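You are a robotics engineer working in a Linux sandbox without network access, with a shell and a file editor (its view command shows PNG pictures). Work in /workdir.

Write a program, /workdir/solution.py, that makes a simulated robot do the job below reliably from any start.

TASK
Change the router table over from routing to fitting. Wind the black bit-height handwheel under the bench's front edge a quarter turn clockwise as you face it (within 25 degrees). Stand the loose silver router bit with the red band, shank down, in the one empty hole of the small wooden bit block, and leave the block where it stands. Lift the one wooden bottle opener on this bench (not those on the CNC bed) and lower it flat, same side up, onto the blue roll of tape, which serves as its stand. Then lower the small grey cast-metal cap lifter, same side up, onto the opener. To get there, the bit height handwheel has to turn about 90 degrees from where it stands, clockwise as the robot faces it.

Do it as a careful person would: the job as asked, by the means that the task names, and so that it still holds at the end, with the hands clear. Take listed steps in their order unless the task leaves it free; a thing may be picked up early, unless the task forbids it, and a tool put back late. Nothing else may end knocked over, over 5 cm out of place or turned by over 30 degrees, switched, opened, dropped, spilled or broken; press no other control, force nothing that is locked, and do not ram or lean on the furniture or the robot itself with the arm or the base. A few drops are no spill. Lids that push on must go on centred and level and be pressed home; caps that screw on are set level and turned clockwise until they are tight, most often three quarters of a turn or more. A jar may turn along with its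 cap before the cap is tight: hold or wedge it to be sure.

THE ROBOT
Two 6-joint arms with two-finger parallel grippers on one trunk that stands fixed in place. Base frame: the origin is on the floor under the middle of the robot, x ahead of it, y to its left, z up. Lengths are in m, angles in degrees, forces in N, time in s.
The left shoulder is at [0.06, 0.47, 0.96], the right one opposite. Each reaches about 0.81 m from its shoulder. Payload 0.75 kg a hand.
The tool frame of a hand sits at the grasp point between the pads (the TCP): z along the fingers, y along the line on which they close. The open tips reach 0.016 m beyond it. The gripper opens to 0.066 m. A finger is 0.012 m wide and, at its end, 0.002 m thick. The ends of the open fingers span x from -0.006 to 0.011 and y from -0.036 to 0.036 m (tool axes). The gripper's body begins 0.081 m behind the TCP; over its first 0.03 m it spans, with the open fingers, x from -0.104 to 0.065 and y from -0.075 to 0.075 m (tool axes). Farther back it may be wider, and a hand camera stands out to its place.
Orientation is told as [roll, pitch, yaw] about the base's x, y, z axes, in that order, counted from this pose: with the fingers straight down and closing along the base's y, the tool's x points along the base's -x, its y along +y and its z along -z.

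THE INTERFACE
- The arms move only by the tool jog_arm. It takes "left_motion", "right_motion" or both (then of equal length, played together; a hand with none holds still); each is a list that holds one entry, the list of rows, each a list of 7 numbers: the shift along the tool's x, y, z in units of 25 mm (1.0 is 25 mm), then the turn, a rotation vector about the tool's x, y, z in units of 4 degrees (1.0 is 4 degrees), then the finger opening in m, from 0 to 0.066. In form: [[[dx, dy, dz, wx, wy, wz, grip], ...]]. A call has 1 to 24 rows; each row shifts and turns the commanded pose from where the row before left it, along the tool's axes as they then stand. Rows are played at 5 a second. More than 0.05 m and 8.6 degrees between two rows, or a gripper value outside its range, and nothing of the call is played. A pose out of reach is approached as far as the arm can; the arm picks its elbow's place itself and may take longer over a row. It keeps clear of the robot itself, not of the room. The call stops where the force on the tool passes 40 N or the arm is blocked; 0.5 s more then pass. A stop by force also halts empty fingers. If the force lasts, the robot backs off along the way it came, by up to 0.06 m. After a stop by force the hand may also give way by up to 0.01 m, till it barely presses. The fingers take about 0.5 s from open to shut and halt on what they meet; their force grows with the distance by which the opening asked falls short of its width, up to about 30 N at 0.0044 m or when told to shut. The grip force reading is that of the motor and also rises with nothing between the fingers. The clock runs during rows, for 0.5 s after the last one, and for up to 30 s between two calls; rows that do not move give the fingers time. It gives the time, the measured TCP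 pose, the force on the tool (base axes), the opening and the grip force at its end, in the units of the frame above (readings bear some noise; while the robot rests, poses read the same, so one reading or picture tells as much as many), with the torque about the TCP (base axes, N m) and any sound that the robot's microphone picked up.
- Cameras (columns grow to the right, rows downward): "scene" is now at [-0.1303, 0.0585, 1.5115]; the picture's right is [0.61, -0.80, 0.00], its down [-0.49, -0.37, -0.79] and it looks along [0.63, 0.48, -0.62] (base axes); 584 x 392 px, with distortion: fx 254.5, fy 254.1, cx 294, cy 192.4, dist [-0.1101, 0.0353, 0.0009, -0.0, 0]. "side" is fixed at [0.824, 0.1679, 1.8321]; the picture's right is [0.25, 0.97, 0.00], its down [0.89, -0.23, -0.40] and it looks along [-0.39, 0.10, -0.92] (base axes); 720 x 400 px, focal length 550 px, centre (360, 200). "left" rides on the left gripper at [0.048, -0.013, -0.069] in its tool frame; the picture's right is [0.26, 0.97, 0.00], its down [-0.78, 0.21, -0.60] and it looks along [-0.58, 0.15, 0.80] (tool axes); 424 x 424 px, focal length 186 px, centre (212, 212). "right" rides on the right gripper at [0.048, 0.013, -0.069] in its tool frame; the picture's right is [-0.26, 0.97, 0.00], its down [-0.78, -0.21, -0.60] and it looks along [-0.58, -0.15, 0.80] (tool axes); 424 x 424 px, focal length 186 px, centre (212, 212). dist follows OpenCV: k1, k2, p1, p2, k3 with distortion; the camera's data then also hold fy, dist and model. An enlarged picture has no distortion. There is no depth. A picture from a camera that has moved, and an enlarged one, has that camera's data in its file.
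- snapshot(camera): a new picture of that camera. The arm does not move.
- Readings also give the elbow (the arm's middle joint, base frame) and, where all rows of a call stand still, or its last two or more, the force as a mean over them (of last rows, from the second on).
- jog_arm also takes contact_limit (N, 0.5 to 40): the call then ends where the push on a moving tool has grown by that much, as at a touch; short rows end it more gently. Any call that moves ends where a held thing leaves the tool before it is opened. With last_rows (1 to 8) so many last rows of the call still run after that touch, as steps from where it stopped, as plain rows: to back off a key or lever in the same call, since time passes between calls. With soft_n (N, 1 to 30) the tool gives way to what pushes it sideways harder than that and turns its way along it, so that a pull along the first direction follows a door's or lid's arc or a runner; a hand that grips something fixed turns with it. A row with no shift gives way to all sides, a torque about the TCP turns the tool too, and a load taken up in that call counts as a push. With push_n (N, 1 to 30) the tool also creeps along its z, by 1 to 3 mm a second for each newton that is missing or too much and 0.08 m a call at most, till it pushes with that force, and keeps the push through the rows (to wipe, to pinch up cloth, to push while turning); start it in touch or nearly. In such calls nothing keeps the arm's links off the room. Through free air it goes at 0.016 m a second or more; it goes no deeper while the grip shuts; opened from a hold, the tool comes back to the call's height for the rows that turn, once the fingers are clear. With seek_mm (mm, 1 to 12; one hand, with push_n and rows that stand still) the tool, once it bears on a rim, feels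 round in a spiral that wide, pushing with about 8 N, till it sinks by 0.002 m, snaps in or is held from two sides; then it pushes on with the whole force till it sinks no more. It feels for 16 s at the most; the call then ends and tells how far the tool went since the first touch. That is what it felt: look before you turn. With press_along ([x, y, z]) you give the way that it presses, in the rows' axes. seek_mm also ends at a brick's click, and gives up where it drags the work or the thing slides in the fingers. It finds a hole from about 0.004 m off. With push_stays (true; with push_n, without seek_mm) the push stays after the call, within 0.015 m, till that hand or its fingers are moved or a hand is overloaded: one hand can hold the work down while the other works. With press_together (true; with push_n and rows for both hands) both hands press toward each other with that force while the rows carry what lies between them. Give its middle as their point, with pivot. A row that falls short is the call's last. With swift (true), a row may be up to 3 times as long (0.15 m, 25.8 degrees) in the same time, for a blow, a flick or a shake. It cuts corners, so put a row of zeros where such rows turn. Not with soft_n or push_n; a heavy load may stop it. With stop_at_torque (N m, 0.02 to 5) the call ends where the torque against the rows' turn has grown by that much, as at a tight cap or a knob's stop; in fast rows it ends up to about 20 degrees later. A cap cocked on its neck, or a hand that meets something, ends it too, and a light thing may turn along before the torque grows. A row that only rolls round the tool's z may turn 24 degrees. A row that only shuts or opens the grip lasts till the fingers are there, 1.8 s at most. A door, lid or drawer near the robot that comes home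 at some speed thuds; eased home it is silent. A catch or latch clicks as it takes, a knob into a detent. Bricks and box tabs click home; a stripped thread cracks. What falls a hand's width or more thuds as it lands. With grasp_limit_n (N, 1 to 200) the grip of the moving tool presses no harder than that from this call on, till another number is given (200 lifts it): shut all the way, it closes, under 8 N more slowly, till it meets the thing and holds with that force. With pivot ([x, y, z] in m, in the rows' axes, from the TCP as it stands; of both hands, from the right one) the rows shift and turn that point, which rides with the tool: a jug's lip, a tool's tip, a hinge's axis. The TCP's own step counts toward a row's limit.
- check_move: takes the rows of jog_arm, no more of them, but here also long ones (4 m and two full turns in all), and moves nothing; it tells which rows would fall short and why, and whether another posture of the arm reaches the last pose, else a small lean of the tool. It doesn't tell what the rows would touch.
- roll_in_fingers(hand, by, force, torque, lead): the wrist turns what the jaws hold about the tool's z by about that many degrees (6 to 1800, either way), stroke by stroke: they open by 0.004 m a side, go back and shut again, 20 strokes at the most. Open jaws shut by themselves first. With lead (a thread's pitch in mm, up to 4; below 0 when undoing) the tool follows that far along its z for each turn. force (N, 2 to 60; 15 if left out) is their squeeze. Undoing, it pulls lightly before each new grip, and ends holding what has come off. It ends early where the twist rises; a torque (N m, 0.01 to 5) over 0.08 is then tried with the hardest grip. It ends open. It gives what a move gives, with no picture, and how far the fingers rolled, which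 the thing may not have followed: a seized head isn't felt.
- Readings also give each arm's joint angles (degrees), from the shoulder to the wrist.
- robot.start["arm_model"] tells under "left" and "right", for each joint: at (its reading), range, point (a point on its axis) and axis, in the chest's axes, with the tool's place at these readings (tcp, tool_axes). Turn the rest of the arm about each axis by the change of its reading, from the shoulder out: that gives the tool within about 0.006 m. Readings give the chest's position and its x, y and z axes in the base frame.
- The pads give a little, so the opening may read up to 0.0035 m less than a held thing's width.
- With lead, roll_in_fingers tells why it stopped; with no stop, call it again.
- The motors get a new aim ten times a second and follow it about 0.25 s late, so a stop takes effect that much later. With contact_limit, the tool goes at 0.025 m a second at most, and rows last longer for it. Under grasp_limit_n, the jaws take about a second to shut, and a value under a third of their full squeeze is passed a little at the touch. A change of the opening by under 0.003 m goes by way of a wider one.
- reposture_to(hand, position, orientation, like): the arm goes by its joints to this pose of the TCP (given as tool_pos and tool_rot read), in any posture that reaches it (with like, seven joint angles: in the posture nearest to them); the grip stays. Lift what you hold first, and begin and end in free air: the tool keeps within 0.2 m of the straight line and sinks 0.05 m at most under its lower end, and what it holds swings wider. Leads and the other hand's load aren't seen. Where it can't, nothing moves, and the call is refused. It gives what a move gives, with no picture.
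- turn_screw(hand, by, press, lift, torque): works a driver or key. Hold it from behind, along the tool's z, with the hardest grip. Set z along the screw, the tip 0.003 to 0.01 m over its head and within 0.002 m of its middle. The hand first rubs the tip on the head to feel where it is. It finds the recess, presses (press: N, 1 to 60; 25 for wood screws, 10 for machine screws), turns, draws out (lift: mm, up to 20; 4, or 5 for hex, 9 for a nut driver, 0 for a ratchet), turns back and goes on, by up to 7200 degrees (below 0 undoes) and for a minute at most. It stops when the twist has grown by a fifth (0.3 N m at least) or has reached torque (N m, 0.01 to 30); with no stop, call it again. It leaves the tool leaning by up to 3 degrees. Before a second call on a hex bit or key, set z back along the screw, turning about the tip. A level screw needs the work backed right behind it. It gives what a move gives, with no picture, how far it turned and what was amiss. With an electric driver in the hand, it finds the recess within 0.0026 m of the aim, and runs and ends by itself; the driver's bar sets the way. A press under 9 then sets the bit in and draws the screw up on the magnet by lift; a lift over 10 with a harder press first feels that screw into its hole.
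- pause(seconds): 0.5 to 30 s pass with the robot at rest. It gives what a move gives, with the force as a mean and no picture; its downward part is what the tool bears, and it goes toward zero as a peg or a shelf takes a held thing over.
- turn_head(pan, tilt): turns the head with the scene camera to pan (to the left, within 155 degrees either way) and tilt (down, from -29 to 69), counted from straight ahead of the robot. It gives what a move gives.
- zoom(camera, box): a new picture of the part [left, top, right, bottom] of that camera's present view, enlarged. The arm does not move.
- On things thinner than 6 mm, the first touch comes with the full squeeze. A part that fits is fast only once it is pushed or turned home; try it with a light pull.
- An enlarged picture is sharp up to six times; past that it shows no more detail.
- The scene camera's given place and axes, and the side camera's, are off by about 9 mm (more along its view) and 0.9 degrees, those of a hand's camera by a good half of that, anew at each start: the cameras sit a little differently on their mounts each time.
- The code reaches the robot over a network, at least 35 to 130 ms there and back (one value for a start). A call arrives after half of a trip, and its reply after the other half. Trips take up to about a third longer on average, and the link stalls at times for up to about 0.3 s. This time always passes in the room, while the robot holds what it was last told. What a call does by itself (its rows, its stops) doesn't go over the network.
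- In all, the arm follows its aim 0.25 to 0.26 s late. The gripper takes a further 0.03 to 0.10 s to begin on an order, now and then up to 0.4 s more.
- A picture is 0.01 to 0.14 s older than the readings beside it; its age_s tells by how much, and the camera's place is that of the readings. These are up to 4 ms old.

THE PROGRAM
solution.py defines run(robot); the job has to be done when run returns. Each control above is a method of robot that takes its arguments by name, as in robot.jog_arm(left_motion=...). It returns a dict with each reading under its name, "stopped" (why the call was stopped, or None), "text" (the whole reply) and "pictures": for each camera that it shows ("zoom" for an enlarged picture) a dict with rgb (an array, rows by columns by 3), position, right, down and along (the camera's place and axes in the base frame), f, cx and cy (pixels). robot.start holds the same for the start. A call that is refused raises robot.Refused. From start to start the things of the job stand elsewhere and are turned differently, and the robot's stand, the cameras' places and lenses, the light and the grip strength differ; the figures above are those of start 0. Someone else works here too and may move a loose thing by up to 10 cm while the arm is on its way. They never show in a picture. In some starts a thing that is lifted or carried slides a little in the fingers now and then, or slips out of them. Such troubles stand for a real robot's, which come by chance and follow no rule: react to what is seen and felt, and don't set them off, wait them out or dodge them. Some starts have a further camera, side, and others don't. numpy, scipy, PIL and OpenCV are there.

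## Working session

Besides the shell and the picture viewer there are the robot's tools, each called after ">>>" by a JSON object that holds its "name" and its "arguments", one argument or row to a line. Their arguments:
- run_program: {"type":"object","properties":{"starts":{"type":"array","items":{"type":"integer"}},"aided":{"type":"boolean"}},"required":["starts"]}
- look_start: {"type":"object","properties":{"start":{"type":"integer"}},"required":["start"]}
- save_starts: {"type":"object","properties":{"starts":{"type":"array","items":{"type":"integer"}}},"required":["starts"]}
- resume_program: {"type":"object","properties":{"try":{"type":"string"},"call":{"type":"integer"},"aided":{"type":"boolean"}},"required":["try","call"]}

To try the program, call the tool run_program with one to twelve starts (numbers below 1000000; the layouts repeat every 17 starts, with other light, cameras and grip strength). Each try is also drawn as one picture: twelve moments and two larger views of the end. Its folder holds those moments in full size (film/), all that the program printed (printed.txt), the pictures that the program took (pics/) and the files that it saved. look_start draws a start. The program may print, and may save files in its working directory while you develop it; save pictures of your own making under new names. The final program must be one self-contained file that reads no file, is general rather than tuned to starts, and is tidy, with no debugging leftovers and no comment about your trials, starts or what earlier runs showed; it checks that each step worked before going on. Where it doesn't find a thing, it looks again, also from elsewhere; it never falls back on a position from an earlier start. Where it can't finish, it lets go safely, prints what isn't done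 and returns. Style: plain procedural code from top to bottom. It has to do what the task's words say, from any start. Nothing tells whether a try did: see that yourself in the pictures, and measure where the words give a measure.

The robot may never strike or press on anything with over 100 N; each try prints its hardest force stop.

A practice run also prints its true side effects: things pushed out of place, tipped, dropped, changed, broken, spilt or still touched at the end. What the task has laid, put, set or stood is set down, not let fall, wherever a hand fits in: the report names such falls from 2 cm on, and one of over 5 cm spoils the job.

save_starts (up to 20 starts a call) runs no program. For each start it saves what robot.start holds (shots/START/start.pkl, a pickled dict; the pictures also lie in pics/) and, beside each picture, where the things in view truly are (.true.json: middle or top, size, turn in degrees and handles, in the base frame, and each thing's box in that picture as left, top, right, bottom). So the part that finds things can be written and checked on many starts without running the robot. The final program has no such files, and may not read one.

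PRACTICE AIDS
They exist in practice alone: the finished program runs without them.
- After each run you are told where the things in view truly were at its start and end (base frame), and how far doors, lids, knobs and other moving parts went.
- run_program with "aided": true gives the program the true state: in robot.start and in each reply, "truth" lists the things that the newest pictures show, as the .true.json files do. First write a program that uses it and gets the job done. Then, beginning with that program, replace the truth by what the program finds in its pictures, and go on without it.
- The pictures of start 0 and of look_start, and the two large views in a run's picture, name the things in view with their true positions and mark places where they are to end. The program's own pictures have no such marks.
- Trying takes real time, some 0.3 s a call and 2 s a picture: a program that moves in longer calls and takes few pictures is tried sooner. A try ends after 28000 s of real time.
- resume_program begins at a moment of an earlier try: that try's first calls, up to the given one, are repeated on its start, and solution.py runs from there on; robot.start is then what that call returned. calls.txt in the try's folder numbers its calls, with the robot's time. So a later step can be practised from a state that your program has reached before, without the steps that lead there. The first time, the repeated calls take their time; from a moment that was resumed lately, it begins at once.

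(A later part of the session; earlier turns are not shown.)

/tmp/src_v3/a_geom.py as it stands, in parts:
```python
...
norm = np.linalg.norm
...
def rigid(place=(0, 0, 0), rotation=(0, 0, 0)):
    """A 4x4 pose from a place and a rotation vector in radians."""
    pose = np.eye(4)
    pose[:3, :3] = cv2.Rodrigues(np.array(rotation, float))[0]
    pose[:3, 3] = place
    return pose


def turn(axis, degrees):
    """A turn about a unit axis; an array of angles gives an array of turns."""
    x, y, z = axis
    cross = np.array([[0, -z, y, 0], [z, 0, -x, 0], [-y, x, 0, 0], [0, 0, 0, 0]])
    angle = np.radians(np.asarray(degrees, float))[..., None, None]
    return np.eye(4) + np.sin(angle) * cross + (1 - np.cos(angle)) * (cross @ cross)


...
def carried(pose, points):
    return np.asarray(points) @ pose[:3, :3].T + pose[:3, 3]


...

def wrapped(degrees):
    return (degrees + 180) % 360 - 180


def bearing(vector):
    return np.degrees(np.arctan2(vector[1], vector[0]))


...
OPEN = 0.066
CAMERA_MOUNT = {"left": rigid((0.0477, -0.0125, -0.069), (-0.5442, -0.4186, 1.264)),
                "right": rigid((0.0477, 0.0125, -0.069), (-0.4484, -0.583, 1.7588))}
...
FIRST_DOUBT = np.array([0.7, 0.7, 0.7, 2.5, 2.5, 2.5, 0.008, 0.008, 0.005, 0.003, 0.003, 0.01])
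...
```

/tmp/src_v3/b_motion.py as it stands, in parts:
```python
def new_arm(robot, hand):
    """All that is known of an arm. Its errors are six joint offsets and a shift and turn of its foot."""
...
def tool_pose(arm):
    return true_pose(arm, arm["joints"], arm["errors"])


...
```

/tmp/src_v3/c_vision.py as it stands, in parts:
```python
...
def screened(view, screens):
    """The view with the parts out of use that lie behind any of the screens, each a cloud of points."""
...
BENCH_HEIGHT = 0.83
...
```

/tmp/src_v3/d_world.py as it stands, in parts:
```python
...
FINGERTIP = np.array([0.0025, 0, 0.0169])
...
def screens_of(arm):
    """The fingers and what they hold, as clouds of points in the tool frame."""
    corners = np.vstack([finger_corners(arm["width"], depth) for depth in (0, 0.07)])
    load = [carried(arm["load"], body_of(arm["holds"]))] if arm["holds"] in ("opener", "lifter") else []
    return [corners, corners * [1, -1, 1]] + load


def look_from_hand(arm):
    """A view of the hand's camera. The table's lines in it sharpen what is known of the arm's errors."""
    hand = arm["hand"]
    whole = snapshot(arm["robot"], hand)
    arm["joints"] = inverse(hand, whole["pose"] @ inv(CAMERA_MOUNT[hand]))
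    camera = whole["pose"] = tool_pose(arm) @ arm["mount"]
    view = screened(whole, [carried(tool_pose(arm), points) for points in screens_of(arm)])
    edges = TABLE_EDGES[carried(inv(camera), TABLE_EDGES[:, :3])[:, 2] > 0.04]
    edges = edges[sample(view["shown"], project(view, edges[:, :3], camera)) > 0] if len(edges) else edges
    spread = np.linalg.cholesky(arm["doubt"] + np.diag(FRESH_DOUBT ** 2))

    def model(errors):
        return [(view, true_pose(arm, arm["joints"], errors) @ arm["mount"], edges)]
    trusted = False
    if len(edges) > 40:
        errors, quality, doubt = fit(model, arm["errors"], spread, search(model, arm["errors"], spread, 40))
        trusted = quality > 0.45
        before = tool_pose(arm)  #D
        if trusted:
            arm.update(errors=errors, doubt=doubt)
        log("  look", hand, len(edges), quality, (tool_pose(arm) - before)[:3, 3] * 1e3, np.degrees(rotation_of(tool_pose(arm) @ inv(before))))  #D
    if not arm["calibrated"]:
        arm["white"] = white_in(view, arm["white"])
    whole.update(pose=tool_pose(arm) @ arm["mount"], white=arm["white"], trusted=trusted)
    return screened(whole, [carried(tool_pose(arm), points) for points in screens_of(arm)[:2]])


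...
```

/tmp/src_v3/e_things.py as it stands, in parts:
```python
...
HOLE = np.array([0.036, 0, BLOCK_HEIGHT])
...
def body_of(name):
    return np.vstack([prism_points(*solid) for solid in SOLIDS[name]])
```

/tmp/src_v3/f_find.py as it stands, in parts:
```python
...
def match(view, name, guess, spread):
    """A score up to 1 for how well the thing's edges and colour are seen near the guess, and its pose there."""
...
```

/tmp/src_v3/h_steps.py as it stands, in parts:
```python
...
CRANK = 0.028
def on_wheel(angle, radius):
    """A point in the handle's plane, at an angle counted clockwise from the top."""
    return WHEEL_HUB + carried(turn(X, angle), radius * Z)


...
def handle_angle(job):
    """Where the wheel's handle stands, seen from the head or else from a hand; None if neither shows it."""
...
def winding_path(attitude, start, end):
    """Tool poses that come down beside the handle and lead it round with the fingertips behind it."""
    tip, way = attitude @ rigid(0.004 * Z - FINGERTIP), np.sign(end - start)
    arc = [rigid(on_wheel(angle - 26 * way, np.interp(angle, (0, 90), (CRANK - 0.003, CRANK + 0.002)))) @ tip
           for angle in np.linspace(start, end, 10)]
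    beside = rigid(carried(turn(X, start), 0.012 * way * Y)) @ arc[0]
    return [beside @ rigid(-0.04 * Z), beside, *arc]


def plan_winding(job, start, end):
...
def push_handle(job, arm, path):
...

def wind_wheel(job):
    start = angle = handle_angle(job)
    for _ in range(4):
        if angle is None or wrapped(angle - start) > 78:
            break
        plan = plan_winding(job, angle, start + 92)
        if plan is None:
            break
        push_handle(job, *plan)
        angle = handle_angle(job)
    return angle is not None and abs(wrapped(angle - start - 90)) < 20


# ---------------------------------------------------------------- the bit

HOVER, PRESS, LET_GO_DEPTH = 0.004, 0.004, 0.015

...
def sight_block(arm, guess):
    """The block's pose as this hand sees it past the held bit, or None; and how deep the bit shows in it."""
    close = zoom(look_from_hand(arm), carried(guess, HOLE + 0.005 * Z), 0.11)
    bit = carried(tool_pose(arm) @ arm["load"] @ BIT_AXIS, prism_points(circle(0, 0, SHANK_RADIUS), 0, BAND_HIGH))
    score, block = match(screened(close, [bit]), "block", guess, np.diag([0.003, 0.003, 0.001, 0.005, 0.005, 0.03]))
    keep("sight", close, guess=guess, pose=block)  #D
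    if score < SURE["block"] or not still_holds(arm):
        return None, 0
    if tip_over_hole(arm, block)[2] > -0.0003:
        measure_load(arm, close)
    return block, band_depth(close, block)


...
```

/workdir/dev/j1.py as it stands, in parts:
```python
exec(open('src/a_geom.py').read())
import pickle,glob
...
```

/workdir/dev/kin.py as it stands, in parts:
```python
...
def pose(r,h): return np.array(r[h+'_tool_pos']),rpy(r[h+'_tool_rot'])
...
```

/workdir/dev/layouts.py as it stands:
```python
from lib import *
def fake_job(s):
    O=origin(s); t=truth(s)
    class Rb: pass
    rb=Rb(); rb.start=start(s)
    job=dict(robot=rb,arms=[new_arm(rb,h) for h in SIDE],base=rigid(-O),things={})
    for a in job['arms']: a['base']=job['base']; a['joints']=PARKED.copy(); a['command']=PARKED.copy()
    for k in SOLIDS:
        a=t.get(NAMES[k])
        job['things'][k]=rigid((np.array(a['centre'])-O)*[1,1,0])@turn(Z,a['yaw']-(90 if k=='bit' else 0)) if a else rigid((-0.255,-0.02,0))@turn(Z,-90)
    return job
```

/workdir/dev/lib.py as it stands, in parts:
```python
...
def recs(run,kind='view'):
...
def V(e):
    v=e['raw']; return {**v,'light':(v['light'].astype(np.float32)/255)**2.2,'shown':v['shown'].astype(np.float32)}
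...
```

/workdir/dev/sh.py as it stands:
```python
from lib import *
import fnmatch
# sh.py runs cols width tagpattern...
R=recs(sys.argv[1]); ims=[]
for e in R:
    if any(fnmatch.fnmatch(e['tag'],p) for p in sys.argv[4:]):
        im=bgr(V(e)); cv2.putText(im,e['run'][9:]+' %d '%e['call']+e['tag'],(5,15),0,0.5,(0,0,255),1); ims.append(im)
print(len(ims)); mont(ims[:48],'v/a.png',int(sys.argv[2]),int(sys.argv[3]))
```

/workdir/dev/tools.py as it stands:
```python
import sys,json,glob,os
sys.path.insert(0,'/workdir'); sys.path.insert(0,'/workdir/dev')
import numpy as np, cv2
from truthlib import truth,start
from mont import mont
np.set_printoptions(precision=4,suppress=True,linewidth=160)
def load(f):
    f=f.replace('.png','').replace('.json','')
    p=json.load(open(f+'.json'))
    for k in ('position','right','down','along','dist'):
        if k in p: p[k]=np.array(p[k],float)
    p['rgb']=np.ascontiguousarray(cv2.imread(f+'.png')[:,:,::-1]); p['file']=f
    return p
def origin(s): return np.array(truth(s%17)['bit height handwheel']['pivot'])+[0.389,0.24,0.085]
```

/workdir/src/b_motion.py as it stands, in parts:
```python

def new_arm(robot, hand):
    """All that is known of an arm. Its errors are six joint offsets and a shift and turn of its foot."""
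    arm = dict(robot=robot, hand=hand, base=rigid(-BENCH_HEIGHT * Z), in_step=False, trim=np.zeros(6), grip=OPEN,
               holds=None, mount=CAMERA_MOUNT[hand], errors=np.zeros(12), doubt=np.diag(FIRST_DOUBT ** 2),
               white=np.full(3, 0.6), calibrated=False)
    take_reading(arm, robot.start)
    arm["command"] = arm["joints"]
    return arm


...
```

```bash
cd /workdir; python3 - <<'E'
import re
def sub(f, a, b, n=1):
    s = open('src/'+f).read(); assert s.count(a) >= 1, (f, a); open('src/'+f, 'w').write(s.replace(a, b) if n == 0 else s.replace(a, b, n))
sub('a_geom.py', '''def new_arm(robot, hand):
    """All that is known of an arm. Its errors are six joint offsets and a shift and turn of its foot."""
    arm = dict(robot=robot, hand=hand, base=rigid(-BENCH_HEIGHT * Z), in_step=False, trim=np.zeros(6), grip=OPEN,
               holds=None, mount=CAMERA_MOUNT[hand], errors=np.zeros(12), doubt=np.diag(FIRST_DOUBT ** 2),
               white=np.full(3, 0.6), calibrated=False)''', '''def new_arm(robot, hand, things):
    """All that is known of an arm. Its errors are six joint offsets and a shift and turn of its foot."""
    arm = dict(robot=robot, hand=hand, things=things, base=rigid(-BENCH_HEIGHT * Z), in_step=False, trim=np.zeros(6),
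               grip=OPEN, holds=None, mount=CAMERA_MOUNT[hand], errors=np.zeros(12), doubt=np.diag(FIRST_DOUBT ** 2),
               white=np.full(3, 0.6), calibrated=False)''')
sub('a_geom.py', '''def wrapped(degrees):''', '''def levelled(pose):
    return rigid(pose[:3, 3] * [1, 1, 0]) @ turn(Z, bearing(pose[:2, 0]))


def wrapped(degrees):''')
sub('d_world.py', '''    view = screened(whole, [carried(tool_pose(arm), points) for points in screens_of(arm)])
''', '''    view = screened(whole, [carried(tool_pose(arm), points) for points in screens_of(arm)]
                    + [carried(pose, body_of(name)) for name, pose in arm["things"].items() if name != arm["holds"]])
''')
sub('h_steps.py', '''    score, block = match(screened(close, [bit]), "block", guess, np.diag([0.003, 0.003, 0.001, 0.005, 0.005, 0.03]))
''', '''    spread = np.diag([0.003, 0.003, 0.001, 0.005, 0.005, 0.03])
    score, block = match(screened(close, [bit]), "block", levelled(guess), spread)
''')
sub('h_steps.py', '''    tip, way = attitude @ rigid(0.004 * Z - FINGERTIP), np.sign(end - start)
    arc = [rigid(on_wheel(angle - 26 * way, np.interp(angle, (0, 90), (CRANK - 0.003, CRANK + 0.002)))) @ tip
           for angle in np.linspace(start, end, 10)]
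    beside = rigid(carried(turn(X, start), 0.012 * way * Y)) @ arc[0]''', '''    tip = attitude @ rigid(0.004 * Z - FINGERTIP)
    arc = [rigid(on_wheel(angle - 26, np.interp(angle, (0, 90), (CRANK - 0.003, CRANK + 0.002)))) @ tip
           for angle in np.linspace(start, end, 10)]
    beside = rigid(carried(turn(X, start), 0.012 * Y)) @ arc[0]''')
sub('h_steps.py', '''def wind_wheel(job):
    start = angle = handle_angle(job)
    for _ in range(4):
        if angle is None or wrapped(angle - start) > 78:
            break
        plan = plan_winding(job, angle, start + 92)
        if plan is None:
            break
        push_handle(job, *plan)
        angle = handle_angle(job)
    return angle is not None and abs(wrapped(angle - start - 90)) < 20
''', '''def wind_wheel(job):
    start = angle = job["first_angle"] = handle_angle(job)
    for _ in range(4):
        if angle is None or wrapped(angle - start) > 78:
            break
        plan = plan_winding(job, angle, start + 92)
        if plan is None:
            break
        push_handle(job, *plan)
        angle = handle_angle(job)


def wheel_is_wound(job):
    angle = None if job["first_angle"] is None else handle_angle(job)
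    return angle is not None and abs(wrapped(angle - job["first_angle"] - 90)) < 22
''')
E
cat dev/dig.py; grep -h "TIP\|band\|match block" runs/022_start6/log.txt | head -40; ls runs/022_start6
```

```text
import sys,glob,re,numpy as np
for f in sorted(glob.glob(f'/workdir/runs/{sys.argv[1]}/log.txt'),key=lambda f:(f[14:17],int(f.split('start')[1].split('/')[0]))):
    L=[l.split() for l in open(f)]; L=[l for l in L if len(l)>2]; o=[]; tips=0
    for l in L:
        k=l[2]
        if k=='PLAN': o.append(l[3][:2]+('!' if l[4]=='True' else '~'))
        if k=='plan': o.append('W')
        if k=='gripped': o.append('g')
        if k=='lifted' and (float(l[5])>2.5 or float(l[4])<0.003): o.append('tilt%.0f/w%.0f'%(float(l[5]),1e3*float(l[4])))
        if k=='TIP': tips+=1
        if k=='STOP': t=' '.join(l); o.append('[%s@%s]'%('LOST' if 'left the tool' in t else 'FORCE' if 'force' in t else 'short' if 'short' in t else 'STOP',l[0]))
        if k=='support':
            v=np.array(re.findall(r'-?\d+\.?\d*',' '.join(l[4:])),float)
            if np.linalg.norm(v)>3: o.append('supp%.0f'%np.linalg.norm(v))
        if k=='SOUND' or k=='TEXT' and 'stopped' not in l[4]: o.append('{%s@%s}'%(' '.join(l[4:])[:40],l[0]))
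    lk=[float(l[5]) for l in L if l[2]=='look']
    print(f.split('/')[-2],' '.join(o),'| tips',tips,'head %.2f'%min(float(l[3]) for l in L if l[2]=='head'),'mount %.2f'%min([float(l[4]) for l in L if l[2]=='mount']+[9]),'wheel %.2f'%min([float(l[4]) for l in L if l[2]=='wheel']+[9]),'badlooks %d/%d'%(sum(q<=0.45 for q in lk),len(lk)))
  16   17.4   match block 0.94 1.0 [-0.0808  0.1788  0.    ] [0.     0.     0.0059]
  16   17.4   match block 0.96 1.0 [-0.0907  0.1998  0.    ] [ 0.      0.     -0.0073]
  42   67.5   match block 0.95 1.0 [ 0.0121 -0.0018  0.    ] [0.     0.     0.0028]
  72  115.7   match block 0.26 0.59 [ 3.3259 -6.0488  0.    ] [0.    0.    4.331]
  78  126.5   match block 0.95 1.0 [ 0.0018 -0.0043  0.    ] [ 0.    0.   -0.01]
  96  160.5   match block 0.95 1.0 [-0.0154  0.0001  0.    ] [0.     0.     0.0127]
  99  165.9   match block 0.96 1.0 [0.3137 0.9231 0.1223] [ 0.022  -0.2917 -0.0823]
  99  165.9   band 0.5086 -0.0075
  99  165.9 TIP 0.008 [-0.7194  1.4402  9.2135] [1.5734 0.1074] aim [0. 0.] depth -0.0075
 102  168.5   match block 0.88 1.0 [-0.1317 -0.2875 -1.1188] [ 0.0567 -0.801   0.0866]
 102  168.5   band 0.6535 -0.004
 102  168.5 TIP 0.004 [1.6818 1.1089 4.5594] [-0.4584  0.9277] aim [0. 0.] depth -0.004
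 105  171.4   match block 0.81 1.0 [1.3052 1.4847 0.3168] [ 0.2728 -1.2515 -0.0275]
 105  171.4   band 0.6786 -0.0005
 105  171.4 TIP -0.004 [0.417  0.681  1.1833] [0.8778 0.9579] aim [0. 0.] depth -0.0005
 108  173.8   match block 0.82 1.0 [ 0.5355  0.3365 -0.2251] [ 0.1814 -1.0231  0.0561]
 108  173.8   band 0.712 -0.0075
 108  173.8 TIP 0.004 [-0.3758  1.4141  8.1891] [0.134  0.6943] aim [-0.2085 -0.3405] depth -0.0075
 111  176.3   match block 0.53 1.0 [ 1.2481  2.592  -0.9094] [-0.1841 -1.51   -0.2492]
 124  203.1   match block 0.96 1.0 [-0.0012  0.0397  0.    ] [ 0.      0.     -0.0096]
 127  203.1   band 0.0 -0.01
 130  203.1   match block 0.96 1.0 [ 0.0015 -0.0001  0.    ] [0.    0.    0.019]
 147  234.5   match block 0.96 1.0 [ 0.0016 -0.0082  0.    ] [ 0.     0.    -0.009]
 150  239.6   match block 0.98 1.0 [0.0965 0.5631 0.0538] [-0.0947 -0.0029  0.0112]
 150  239.6   band 0.7931 -0.0025
 150  239.6 TIP 0.008 [ 2.6501 -1.4943  3.7751] [1.5994 0.0846] aim [0. 0.] depth -0.0025
 153  242.2   match block 0.96 1.0 [ 0.3938 -0.5581  0.07  ] [ 0.0671  0.0559 -0.0754]
 153  242.2   band 0.66 -0.0005
 153  242.2 TIP 0.004 [ 0.8139 -1.493   0.9178] [0.0064 0.2888] aim [0. 0.] depth -0.0005
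 156  244.7   match block 0.98 1.0 [0.5015 1.5275 0.1585] [-0.0408 -0.0282  0.3493]
 156  244.7   band 0.6351 0.0025
 156  244.7 TIP -0.004 [ 0.3678 -0.4279 -2.1787] [ 0.1162 -0.0597] aim [0. 0.] depth 0.0025
 159  247.2   match block 0.98 1.0 [-0.0209  0.2052 -0.3095] [ 0.038  -0.0071 -0.0731]
 159  247.2   band 0.5814 0.01
 159  247.2 TIP -0.0102 [-0.0309  0.527  -9.5271] [-0.0924 -0.1194] aim [0. 0.] depth 0.01
 162  249.7   match block 0.98 1.0 [0.148  0.5182 0.0931] [0.0136 0.0036 0.0551]
 162  249.7   band 0.6009 0.0135
 162  249.7 TIP -0.015 [ -0.5478   0.3722 -13.5592] [ 0.1187 -0.2795] aim [0. 0.] depth 0.0135
 169  262.3   match block 0.92 1.0 [0.9549 1.3946 0.    ] [0.     0.     0.4277]
 171  262.3   band 0.4736 0.0225
calls.txt
film
film.png
log.txt
pics
printed.txt
rec.pkl
solution.pyTraceback (most recent call last):
  File "<stdin>", line 4, in <module>
  File "<stdin>", line 3, in sub
AssertionError: ('a_geom.py', 'def new_arm(robot, hand):\n    """All that is known of an arm. Its errors are six joint offsets and a shift and turn of its foot."""\n    arm = dict(robot=robot, hand=hand, base=rigid(-BENCH_HEIGHT * Z), in_step=False, trim=np.zeros(6), grip=OPEN,\n               holds=None, mount=CAMERA_MOUNT[hand], errors=np.zeros(12), doubt=np.diag(FIRST_DOUBT ** 2),\n               white=np.full(3, 0.6), calibrated=False)')
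```

```bash
cd /workdir; grep -n "def new_arm\|def wrapped\|^# ---" src/*.py; python3 dev/sh.py '022_start6' 3 500 sight
```

```text
src/a_geom.py:14:# ---------------------------------------------------------------- geometry
src/a_geom.py:51:def wrapped(degrees):
src/a_geom.py:70:# ---------------------------------------------------------------- the arms
src/b_motion.py:3:def new_arm(robot, hand):
src/b_motion.py:37:# ---------------------------------------------------------------- moving
src/c_vision.py:3:# ---------------------------------------------------------------- pictures
src/c_vision.py:59:# ---------------------------------------------------------------- fitting models to edges
src/c_vision.py:153:# ---------------------------------------------------------------- the router table
src/d_world.py:57:# ---------------------------------------------------------------- calibrating the hands
src/e_things.py:3:# ---------------------------------------------------------------- the things
src/f_find.py:3:# ---------------------------------------------------------------- finding the things
src/g_plan.py:3:# ---------------------------------------------------------------- planning
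src/h_steps.py:3:# ---------------------------------------------------------------- taking and setting down
src/h_steps.py:175:# ---------------------------------------------------------------- the handwheel
src/h_steps.py:267:# ---------------------------------------------------------------- the bit
src/h_steps.py:356:# ---------------------------------------------------------------- the stack
src/h_steps.py:406:# ---------------------------------------------------------------- the job
10
```

View /workdir/v/a.png

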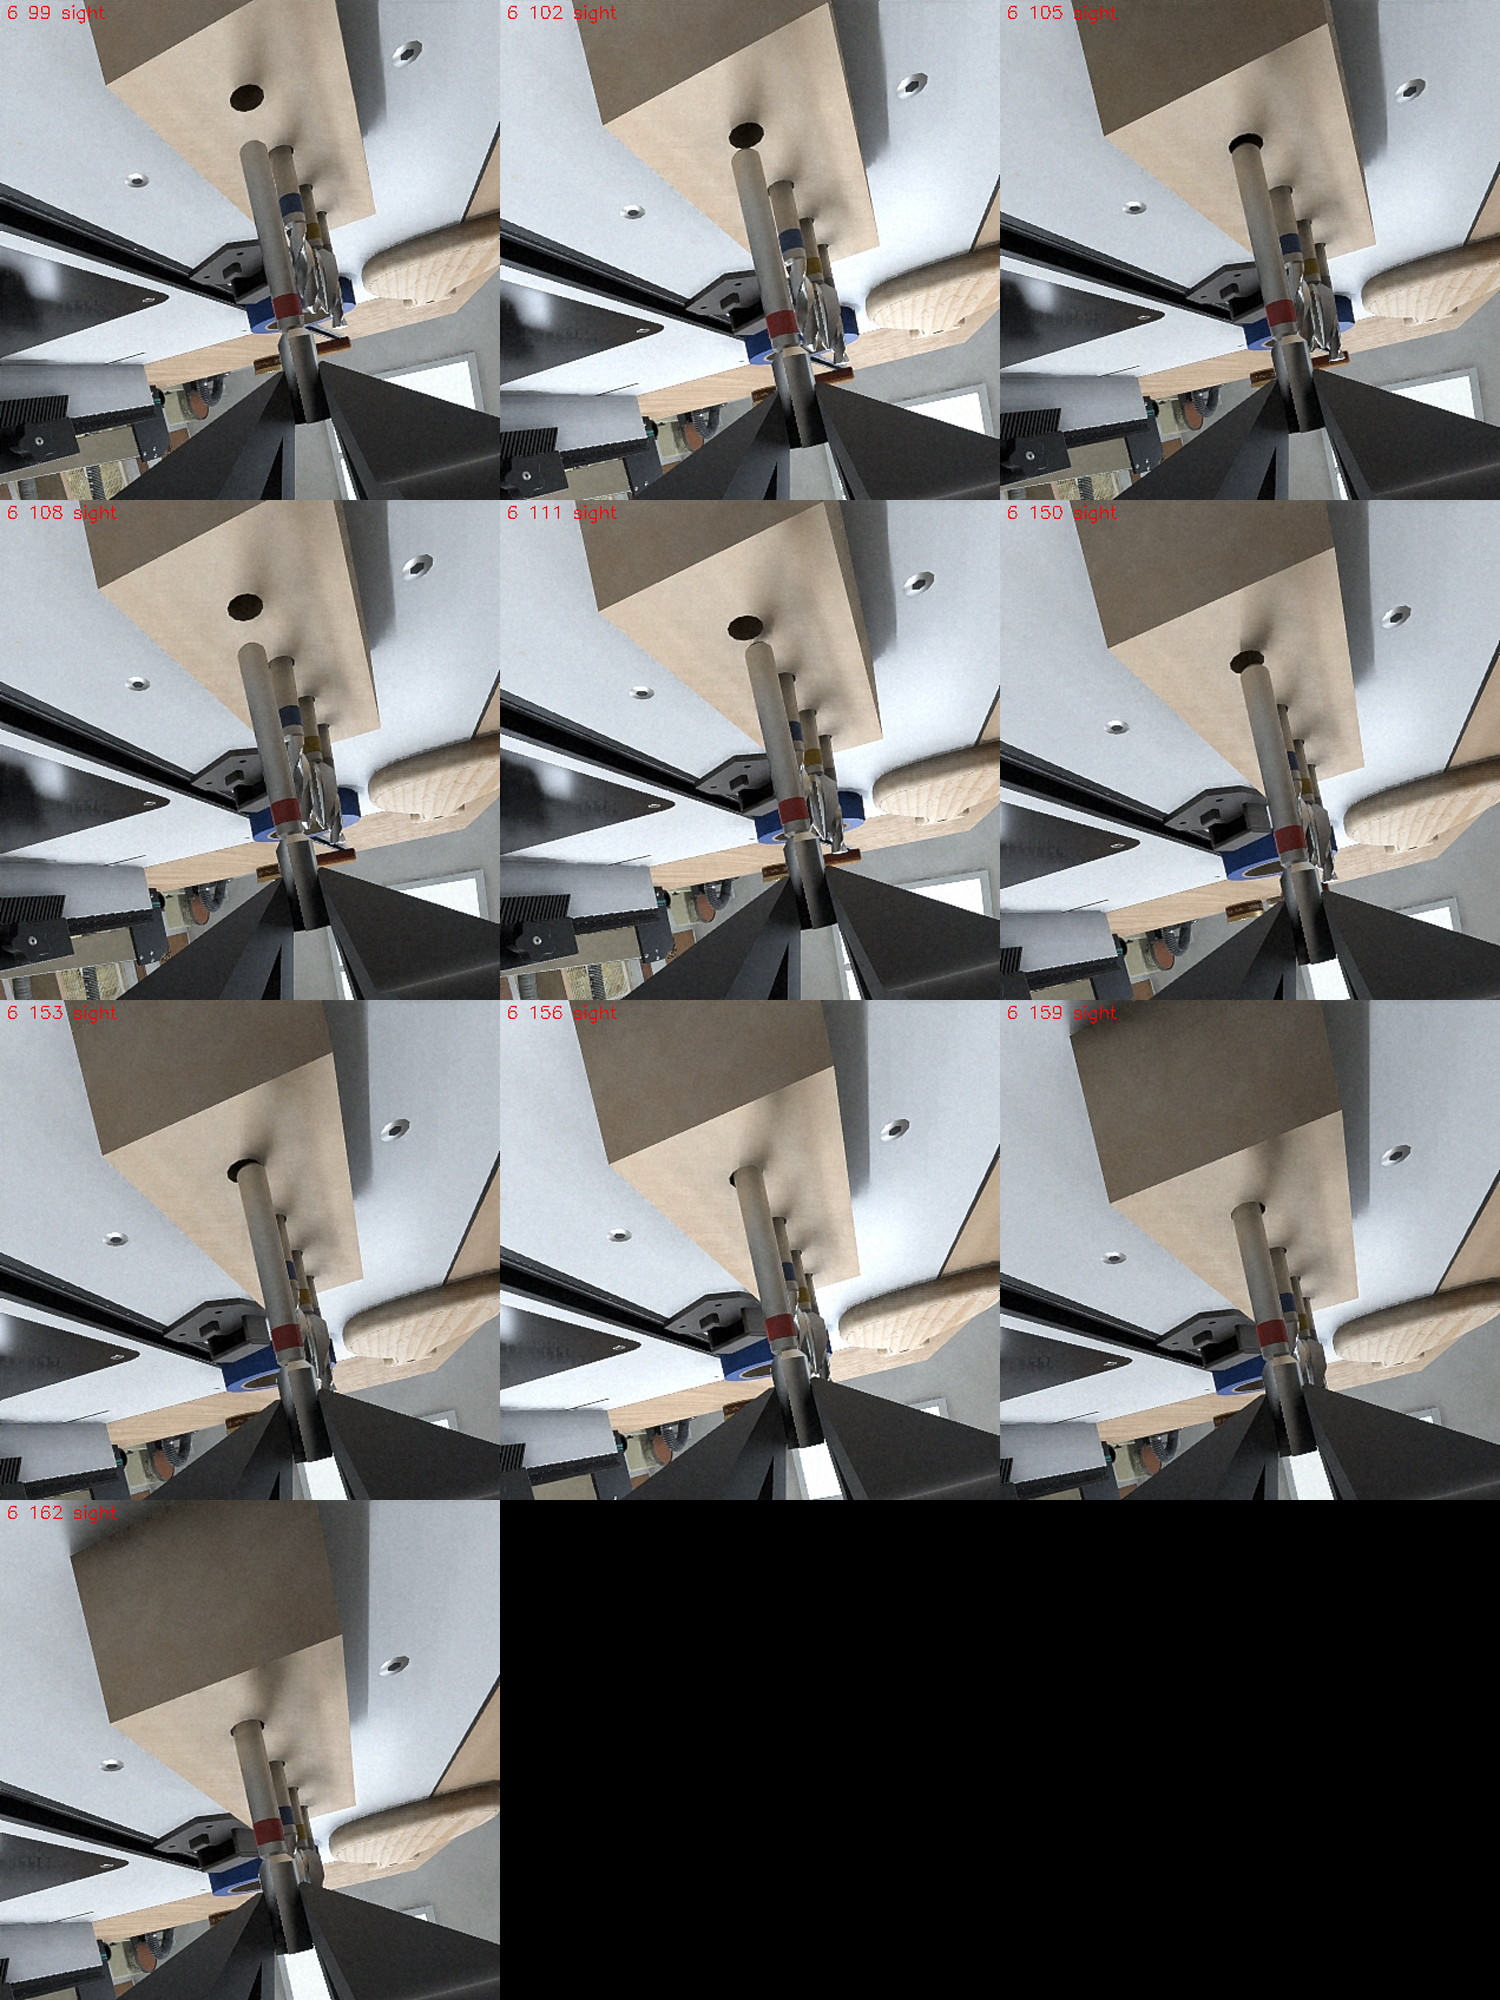

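```bash
cd /workdir; awk '$1>=90 && $1<=112' runs/022_start6/log.txt | cut -c1-170
```

```text
  90  149.0 gripped bit 0.0082 29.0
  91  151.0   move right [-0.2855 -0.1243  0.0311] miss [ 0.325   0.2381 -0.9816] [-0.0861  0.1649 -0.52  ]
  92  151.0   look right 55 0.8491 [0.3114 0.1283 0.6036] [ 0.071  -0.043   0.0217]
  93  151.0   match bit 0.99 1.0 [-0.928   1.2014 -0.3198] [ 1.5265  2.8149 -0.0366]
  93  151.0 lifted bit 0.0082 3.25
  96  160.5   match block 0.95 1.0 [-0.0154  0.0001  0.    ] [0.     0.     0.0127]
  96  160.5 support moved [-0.0083  0.0003  0.    ]
  97  165.9   move right [-0.2574 -0.0684  0.1035] miss [2.1711 1.9764 2.5319] [-0.0861  0.1649 -0.52  ]
  98  165.9   look right 366 0.6027 [-1.0206  0.3922 -1.5705] [0.0135 0.0679 0.1684]
  99  165.9   match block 0.96 1.0 [0.3137 0.9231 0.1223] [ 0.022  -0.2917 -0.0823]
  99  165.9   match bit 0.88 1.0 [-0.4371 -1.2183  0.3168] [1.0755 0.0352 0.0102]
  99  165.9   band 0.5086 -0.0075
  99  165.9 TIP 0.008 [-0.7194  1.4402  9.2135] [1.5734 0.1074] aim [0. 0.] depth -0.0075
 100  168.5   move right [-0.2573 -0.0657  0.0996] miss [ 0.2161 -0.8018 -0.089 ] [-0.0439 -0.0383 -0.2365]
 101  168.5   look right 369 0.5933 [-0.1235 -0.6    -0.6867] [-0.1299  0.1348  0.073 ]
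 102  168.5   match block 0.88 1.0 [-0.1317 -0.2875 -1.1188] [ 0.0567 -0.801   0.0866]
 102  168.5   match bit 0.91 1.0 [ 0.0863  0.447  -0.1409] [-0.3827 -0.07    0.0169]
 102  168.5   band 0.6535 -0.004
 102  168.5 TIP 0.004 [1.6818 1.1089 4.5594] [-0.4584  0.9277] aim [0. 0.] depth -0.004
 103  171.4   move right [-0.2586 -0.0667  0.0904] miss [0.4727 1.1813 4.4866] [ 0.1031 -0.014  -0.3124]
 104  171.4   look right 368 0.6141 [0.2866 0.3246 0.7638] [ 0.0864 -0.1427  0.0708]
 105  171.4   match block 0.81 1.0 [1.3052 1.4847 0.3168] [ 0.2728 -1.2515 -0.0275]
 105  171.4   match bit 0.99 1.0 [-0.2034 -0.6528  0.2612] [ 0.802  -0.1124  0.0188]
 105  171.4   band 0.6786 -0.0005
 105  171.4 TIP -0.004 [0.417  0.681  1.1833] [0.8778 0.9579] aim [0. 0.] depth -0.0005
 106  173.8   move right [-0.2597 -0.0644  0.0983] miss [0.6551 0.8361 4.0586] [ 0.1031 -0.014  -0.3124]
 107  173.8   look right 366 0.6466 [ 0.225   0.0728 -0.1717] [-0.0579 -0.0325 -0.0052]
 108  173.8   match block 0.82 1.0 [ 0.5355  0.3365 -0.2251] [ 0.1814 -1.0231  0.0561]
 108  173.8   match bit 0.95 1.0 [ 0.0168 -0.1869  0.0153] [-0.0334  0.2086  0.0298]
 108  173.8   band 0.712 -0.0075
 108  173.8 TIP 0.004 [-0.3758  1.4141  8.1891] [0.134  0.6943] aim [-0.2085 -0.3405] depth -0.0075
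 109  176.3   move right [-0.2611 -0.0642  0.0978] miss [-0.8596  1.5178  0.5303] [ 0.101   0.1567 -0.3466]
 110  176.3   look right 367 0.6567 [-0.1016  0.2723  0.1638] [ 0.1017  0.0816 -0.1397]
 111  176.3   match block 0.53 1.0 [ 1.2481  2.592  -0.9094] [-0.1841 -1.51   -0.2492]
```

```bash
cd /workdir; cat > /tmp/edit1.py <<'E'
def sub(f, a, b):
    s = open('/workdir/src/'+f).read(); assert s.count(a) == 1, (f, s.count(a), a); open('/workdir/src/'+f, 'w').write(s.replace(a, b))
E
cp /tmp/edit1.py dev/ed.py; cd dev; python3 - <<'E'
from ed import sub
sub('b_motion.py', '''def new_arm(robot, hand):
    """All that is known of an arm. Its errors are six joint offsets and a shift and turn of its foot."""
    arm = dict(robot=robot, hand=hand, base=rigid(-BENCH_HEIGHT * Z), in_step=False, trim=np.zeros(6), grip=OPEN,
               holds=None, mount=CAMERA_MOUNT[hand], errors=np.zeros(12), doubt=np.diag(FIRST_DOUBT ** 2),
               white=np.full(3, 0.6), calibrated=False)''', '''def new_arm(robot, hand, things):
    """All that is known of an arm. Its errors are six joint offsets and a shift and turn of its foot."""
    arm = dict(robot=robot, hand=hand, things=things, base=rigid(-BENCH_HEIGHT * Z), in_step=False, trim=np.zeros(6),
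               grip=OPEN, holds=None, mount=CAMERA_MOUNT[hand], errors=np.zeros(12), doubt=np.diag(FIRST_DOUBT ** 2),
               white=np.full(3, 0.6), calibrated=False)''')
sub('a_geom.py', '''def wrapped(degrees):''', '''def levelled(pose):
    return rigid(pose[:3, 3] * [1, 1, 0]) @ turn(Z, bearing(pose[:2, 0]))


def wrapped(degrees):''')
sub('d_world.py', '''    view = screened(whole, [carried(tool_pose(arm), points) for points in screens_of(arm)])
''', '''    view = screened(whole, [carried(tool_pose(arm), points) for points in screens_of(arm)]
                    + [carried(pose, body_of(name)) for name, pose in arm["things"].items() if name != arm["holds"]])
''')
sub('h_steps.py', '''    score, block = match(screened(close, [bit]), "block", guess, np.diag([0.003, 0.003, 0.001, 0.005, 0.005, 0.03]))
''', '''    spread = np.diag([0.003, 0.003, 0.001, 0.005, 0.005, 0.03])
    score, block = match(screened(close, [bit]), "block", levelled(guess), spread)
''')
sub('h_steps.py', '''    tip, way = attitude @ rigid(0.004 * Z - FINGERTIP), np.sign(end - start)
    arc = [rigid(on_wheel(angle - 26 * way, np.interp(angle, (0, 90), (CRANK - 0.003, CRANK + 0.002)))) @ tip
           for angle in np.linspace(start, end, 10)]
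    beside = rigid(carried(turn(X, start), 0.012 * way * Y)) @ arc[0]''', '''    tip = attitude @ rigid(0.004 * Z - FINGERTIP)
    arc = [rigid(on_wheel(angle - 26, np.interp(angle, (0, 90), (CRANK - 0.003, CRANK + 0.002)))) @ tip
           for angle in np.linspace(start, end, 10)]
    beside = rigid(carried(turn(X, start), 0.012 * Y)) @ arc[0]''')
E
cat lib.py; cd ..; grep -n "new_arm" dev/*.py | head
```

```text
import sys,glob,os,json,pickle,time
sys.path.insert(0,'/workdir'); sys.path.insert(0,'/workdir/dev')
from tools import load,origin,truth,start,mont
for _f in sorted(glob.glob('/workdir/src/*.py')): exec(compile(open(_f).read(),_f,'exec'))
np.set_printoptions(precision=4,suppress=True,linewidth=200)
def bgr(v,g=2.2): return np.ascontiguousarray((255*np.clip(v['light'] if isinstance(v,dict) else v,0,1)**(1/g)).astype(np.uint8)[:,:,::-1])
def draw(view,camera,edges,k=2,g=2.2,col=(0,255,0),im=None):
    if im is None: im=cv2.resize(bgr(view,g),None,fx=k,fy=k,interpolation=cv2.INTER_CUBIC)
    for a in project(view,edges[:,:3],camera):
        if abs(a).max()<2000: cv2.circle(im,tuple(np.rint(((a+.5)*k-.5)*8).astype(int).tolist()),6,col,-1,cv2.LINE_AA,3)
    return im
def recs(run,kind='view'):
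    out=[]
    for fn in sorted(glob.glob(f'/workdir/runs/{run}/rec.pkl')):
      with open(fn,'rb') as f:
        while True:
            try: a=pickle.load(f)
            except EOFError: break
            if a[0]!=kind: continue
            if kind=='view': out.append(dict(tag=a[1],raw=a[2],run=fn.split('/')[-2],**a[3]))
            else: out.append(a[1:])
    return out
def V(e):
    v=e['raw']; return {**v,'light':(v['light'].astype(np.float32)/255)**2.2,'shown':v['shown'].astype(np.float32)}
def log(*a): pass
def record(*a): pass
def keep(*a,**k): pass
NAMES={'wheel':'bit height handwheel','bit':'straight bit','block':'bit block','lifter':'cast cap lifter','opener':'rounded bottle opener','tape':'masking tape'}
def true_of(e,k):
    t=e['truth'][NAMES[k]]; O=origin(int(e['run'].split('start')[1])); return rigid((np.array(t['centre'])-O)*[1,1,0])@turn(Z,t.get('yaw',0))
def ortho(v,T,h,hx,hy,cell,grid=0.01,g=2.2):
    xs,ys=np.meshgrid(np.arange(-hx,hx,cell),np.arange(hy,-hy,-cell)); px=project(v,carried(T,np.dstack([xs,ys,0*xs+h]))); im=bgr(sample(v['light'],px),g); o=im.copy()
    for x in np.arange(-30,31)*grid:
        c=(0,0,255) if abs(x)<1e-9 else (0,200,0)
        cv2.line(o,(int(round((x+hx)/cell)),0),(int(round((x+hx)/cell)),9999),c); cv2.line(o,(0,int(round((hy-x)/cell))),(9999,int(round((hy-x)/cell))),c)
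    return cv2.addWeighted(im,.7,o,.3,0)
dev/e10.py:4:    arm=new_arm(robot,'right'); l=new_arm(robot,'left'); out=open('out.txt','w')
dev/e11.py:4:    arm=new_arm(robot,'left'); out=open('out.txt','w')
dev/e12.py:3:    job=dict(robot=robot,arms=[new_arm(robot,h) for h in SIDE])
dev/e5.py:2:def new_arm(robot,hand):
dev/e5.py:27:    arm=new_arm(robot,'right'); l=new_arm(robot,'left')
dev/e6.py:4:    arm=new_arm(robot,'right'); l=new_arm(robot,'left')
dev/e7.py:3:    A={h:new_arm(robot,h) for h in SIDE}; PARK=np.array([-30,-20,100,0,100,0.]); rng=np.random.default_rng(0); log=[]
dev/e8.py:4:    arm=new_arm(robot,'right'); l=new_arm(robot,'left')
dev/e9.py:4:    arm=new_arm(robot,'right'); l=new_arm(robot,'left')
dev/layouts.py:6:    job=dict(robot=rb,arms=[new_arm(rb,h) for h in SIDE],base=rigid(-O),things={})
```

```bash
cd /workdir; sed -i 's/new_arm(rb,h)/new_arm(rb,h,{})/' dev/layouts.py; cat > dev/t_sight.py <<'E'
from lib import *
R=[e for e in recs('02[12]*') if e['tag']=='sight']
print(len(R))
res={}
for e in R:
    v=V(e); g=levelled(e['guess'])
    for k,sp in dict(a=np.diag([.003,.003,.001,.005,.005,.03]),b=np.diag([.003,.003,.001,.002,.002,.03]),c=np.diag([.003,.003,.001,0,0,.03])[:,[0,1,2,5]],d=np.diag([.003,.003,.0005,0,0,.02])[:,[0,1,2,5]]).items():
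        s,p=match(v,'block',g,sp); res.setdefault(k,[]).append([s,*(1e3*carried(p,HOLE)),np.degrees(np.arccos(min(1,p[2,2])))])
for k in res:
    a=np.array(res[k]); d=a[:,1:4]-np.array(res['c'])[:,1:4]
    print(k,'score',np.percentile(a[:,0],[0,5,25,50]),'z',np.percentile(a[:,3]-30,[0,5,50,95,100]),'tilt',np.percentile(a[:,4],[50,95,100]),'vs c',np.percentile(norm(d[:,:2],axis=1),[50,95,100]))
E
OMP_NUM_THREADS=1 python3 dev/t_sight.py
```

```text
147
a score [0.7089 0.7426 0.803  0.8699] z [-2.8124 -2.435  -0.349   0.1854  0.3129] tilt [0.1565 0.5002 0.8954] vs c [0.0766 0.5815 0.8424]
b score [0.7006 0.7473 0.8026 0.8691] z [-2.7541 -2.358  -0.3232  0.1834  0.3061] tilt [0.1001 0.3419 0.4206] vs c [0.0428 0.3647 0.7443]
c score [0.6532 0.6871 0.7885 0.8699] z [-2.5443 -2.1516 -0.3554  0.2059  0.2946] tilt [0. 0. 0.] vs c [0. 0. 0.]
d score [0.6275 0.6512 0.7749 0.8681] z [-2.2838 -1.9727 -0.3402  0.2028  0.2901] tilt [0. 0. 0.] vs c [0.0085 0.3373 0.6679]
```

```bash
cd /workdir; python3 dev/dig.py '02[012]*'; cat dev/pp.py dev/layouts.py; cat runs/022_start13/printed.txt | head -20
```

```text
020_start0 W g g tilt3/w8 g tilt4/w8 g tilt3/w8 g | tips 1 head 0.94 mount 0.85 wheel 0.99 badlooks 0/23
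020_start1 W g g g g g | tips 0 head 0.94 mount 0.69 wheel 0.99 badlooks 0/16
020_start3 W g g tilt3/w8 g tilt4/w8 g tilt4/w8 g | tips 59 head 0.95 mount 0.89 wheel 0.96 badlooks 0/81
020_start4 W g g g tilt3/w8 g g | tips 26 head 0.94 mount 0.74 wheel 1.00 badlooks 0/42
020_start6 W g g g g tilt3/w8 g | tips 47 head 0.94 mount 0.86 wheel 0.99 badlooks 2/71
020_start9 W g g g g g | tips 14 head 0.92 mount 0.67 wheel 1.00 badlooks 2/30
020_start12 W g g tilt4/w8 g | tips 14 head 0.95 mount 0.79 wheel 0.90 badlooks 1/27
020_start14 W g g tilt3/w8 g g g | tips 111 head 0.95 mount 0.86 wheel 0.99 badlooks 1/132
021_start0 W bi~ g bi! g tilt3/w8 op! g tilt3/w50 li! g | tips 5 head 0.94 mount 0.85 wheel 1.00 badlooks 1/19
021_start8 W bi~ g bi! g op~ g op! g li! g | tips 9 head 0.95 mount 0.81 wheel 1.00 badlooks 1/25
021_start9 W bi~ g bi! g bi! bi! bi! bi! bi! bi! bi! bi! | tips 60 head 0.93 mount 0.67 wheel 1.00 badlooks 1/75
021_start11 [FORCE@3] W bi~ g tilt4/w8 bi! g op! g [LOST@146] tilt0/w0 op! op! op! g li! g | tips 4 head 0.90 mount 0.81 wheel 0.94 badlooks 1/19
021_start12 W bi~ g bi! g tilt3/w8 op! g li! g | tips 5 head 0.95 mount 0.74 wheel 0.81 badlooks 1/21
021_start13 W [FORCE@39] W W W | tips 0 head 0.95 mount 0.86 wheel 0.91 badlooks 0/5
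022_start1 W bi~ g bi! g op! g li! g | tips 7 head 0.93 mount 0.69 wheel 1.00 badlooks 1/22
022_start2 W bi~ g bi! g op! g li! g | tips 6 head 0.96 mount 0.79 wheel 0.98 badlooks 1/21
022_start3 W bi~ g bi! g op! [FORCE@112] g li! g tilt4/w19 | tips 3 head 0.95 mount 0.85 wheel 0.95 badlooks 0/19
022_start4 W bi~ g bi! g op! g li! g | tips 6 head 0.94 mount 0.75 wheel 1.00 badlooks 0/20
022_start5 W bi~ g bi! g op! g li! g | tips 7 head 0.95 mount 0.85 wheel 0.94 badlooks 2/22
022_start6 W bi~ g bi! g tilt3/w8 bi! g op! g li! g | tips 9 head 0.94 mount 0.86 wheel 0.99 badlooks 1/28
022_start7 W bi~ g bi! g op! g tilt3/w50 li! g tilt3/w20 | tips 4 head 0.94 mount 0.82 wheel 0.99 badlooks 1/18
022_start9 W bi~ g bi! g op! g li! g | tips 6 head 0.92 mount 0.67 wheel 1.00 badlooks 2/18
022_start10 W bi~ g bi! g op! op! g li! g | tips 3 head 0.95 mount 0.78 wheel 0.90 badlooks 2/19
022_start13 W bi~ g bi! g op~ g op! g [LOST@165] tilt1/w0 op! g li! g | tips 12 head 0.95 mount 0.79 wheel 0.95 badlooks 0/29
from layouts import *
def story(job):
    out=[]; worst=1
    for k,f in (('bit',plan_bit),('opener',plan_opener),('lifter',plan_lifter)):
      for n in range(5):
        p=f(job)
        if p is NO_PLAN: out.append('FAIL '+k); worst=-9; break
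        out.append('%s%s %.1f %s%s (%.2f %.2f %d)%s'%(p['name'][:2],'!' if p['final'] else '~',p['merit'],p['arm']['hand'][0],str(p['grasp']['tag']).replace(' ',''),*p['goal'][:2,3],bearing(p['goal'][:2,2 if k=='bit' and p['final'] else 0]),' %s'%p['why'] if p['why'].min()<0.5 else ''))
        worst=min(worst,p['why'].min())
        job['things'][p['name']]=p['goal']
        if p['final']: break
      if k=='bit': del job['things']['bit']
      if k=='opener' and p is NO_PLAN: break
    return worst,' | '.join(out)
def one(s):
    job=fake_job(s); t=time.time()
    for a in job['arms']: a['calibrated']=True
    return '%d %s %.0fs'%(s,story(job)[1],time.time()-t)
if __name__=='__main__':
    import multiprocessing as mp
    cv2.setNumThreads(0)
    for r in mp.Pool(2).imap(one,[int(a) for a in sys.argv[1:]] or range(17)): print(r,flush=True)
from lib import *
def fake_job(s):
    O=origin(s); t=truth(s)
    class Rb: pass
    rb=Rb(); rb.start=start(s)
    job=dict(robot=rb,arms=[new_arm(rb,h,{}) for h in SIDE],base=rigid(-O),things={})
    for a in job['arms']: a['base']=job['base']; a['joints']=PARKED.copy(); a['command']=PARKED.copy()
    for k in SOLIDS:
        a=t.get(NAMES[k])
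        job['things'][k]=rigid((np.array(a['centre'])-O)*[1,1,0])@turn(Z,a['yaw']-(90 if k=='bit' else 0)) if a else rigid((-0.255,-0.02,0))@turn(Z,-90)
    return job
The job is done.
```

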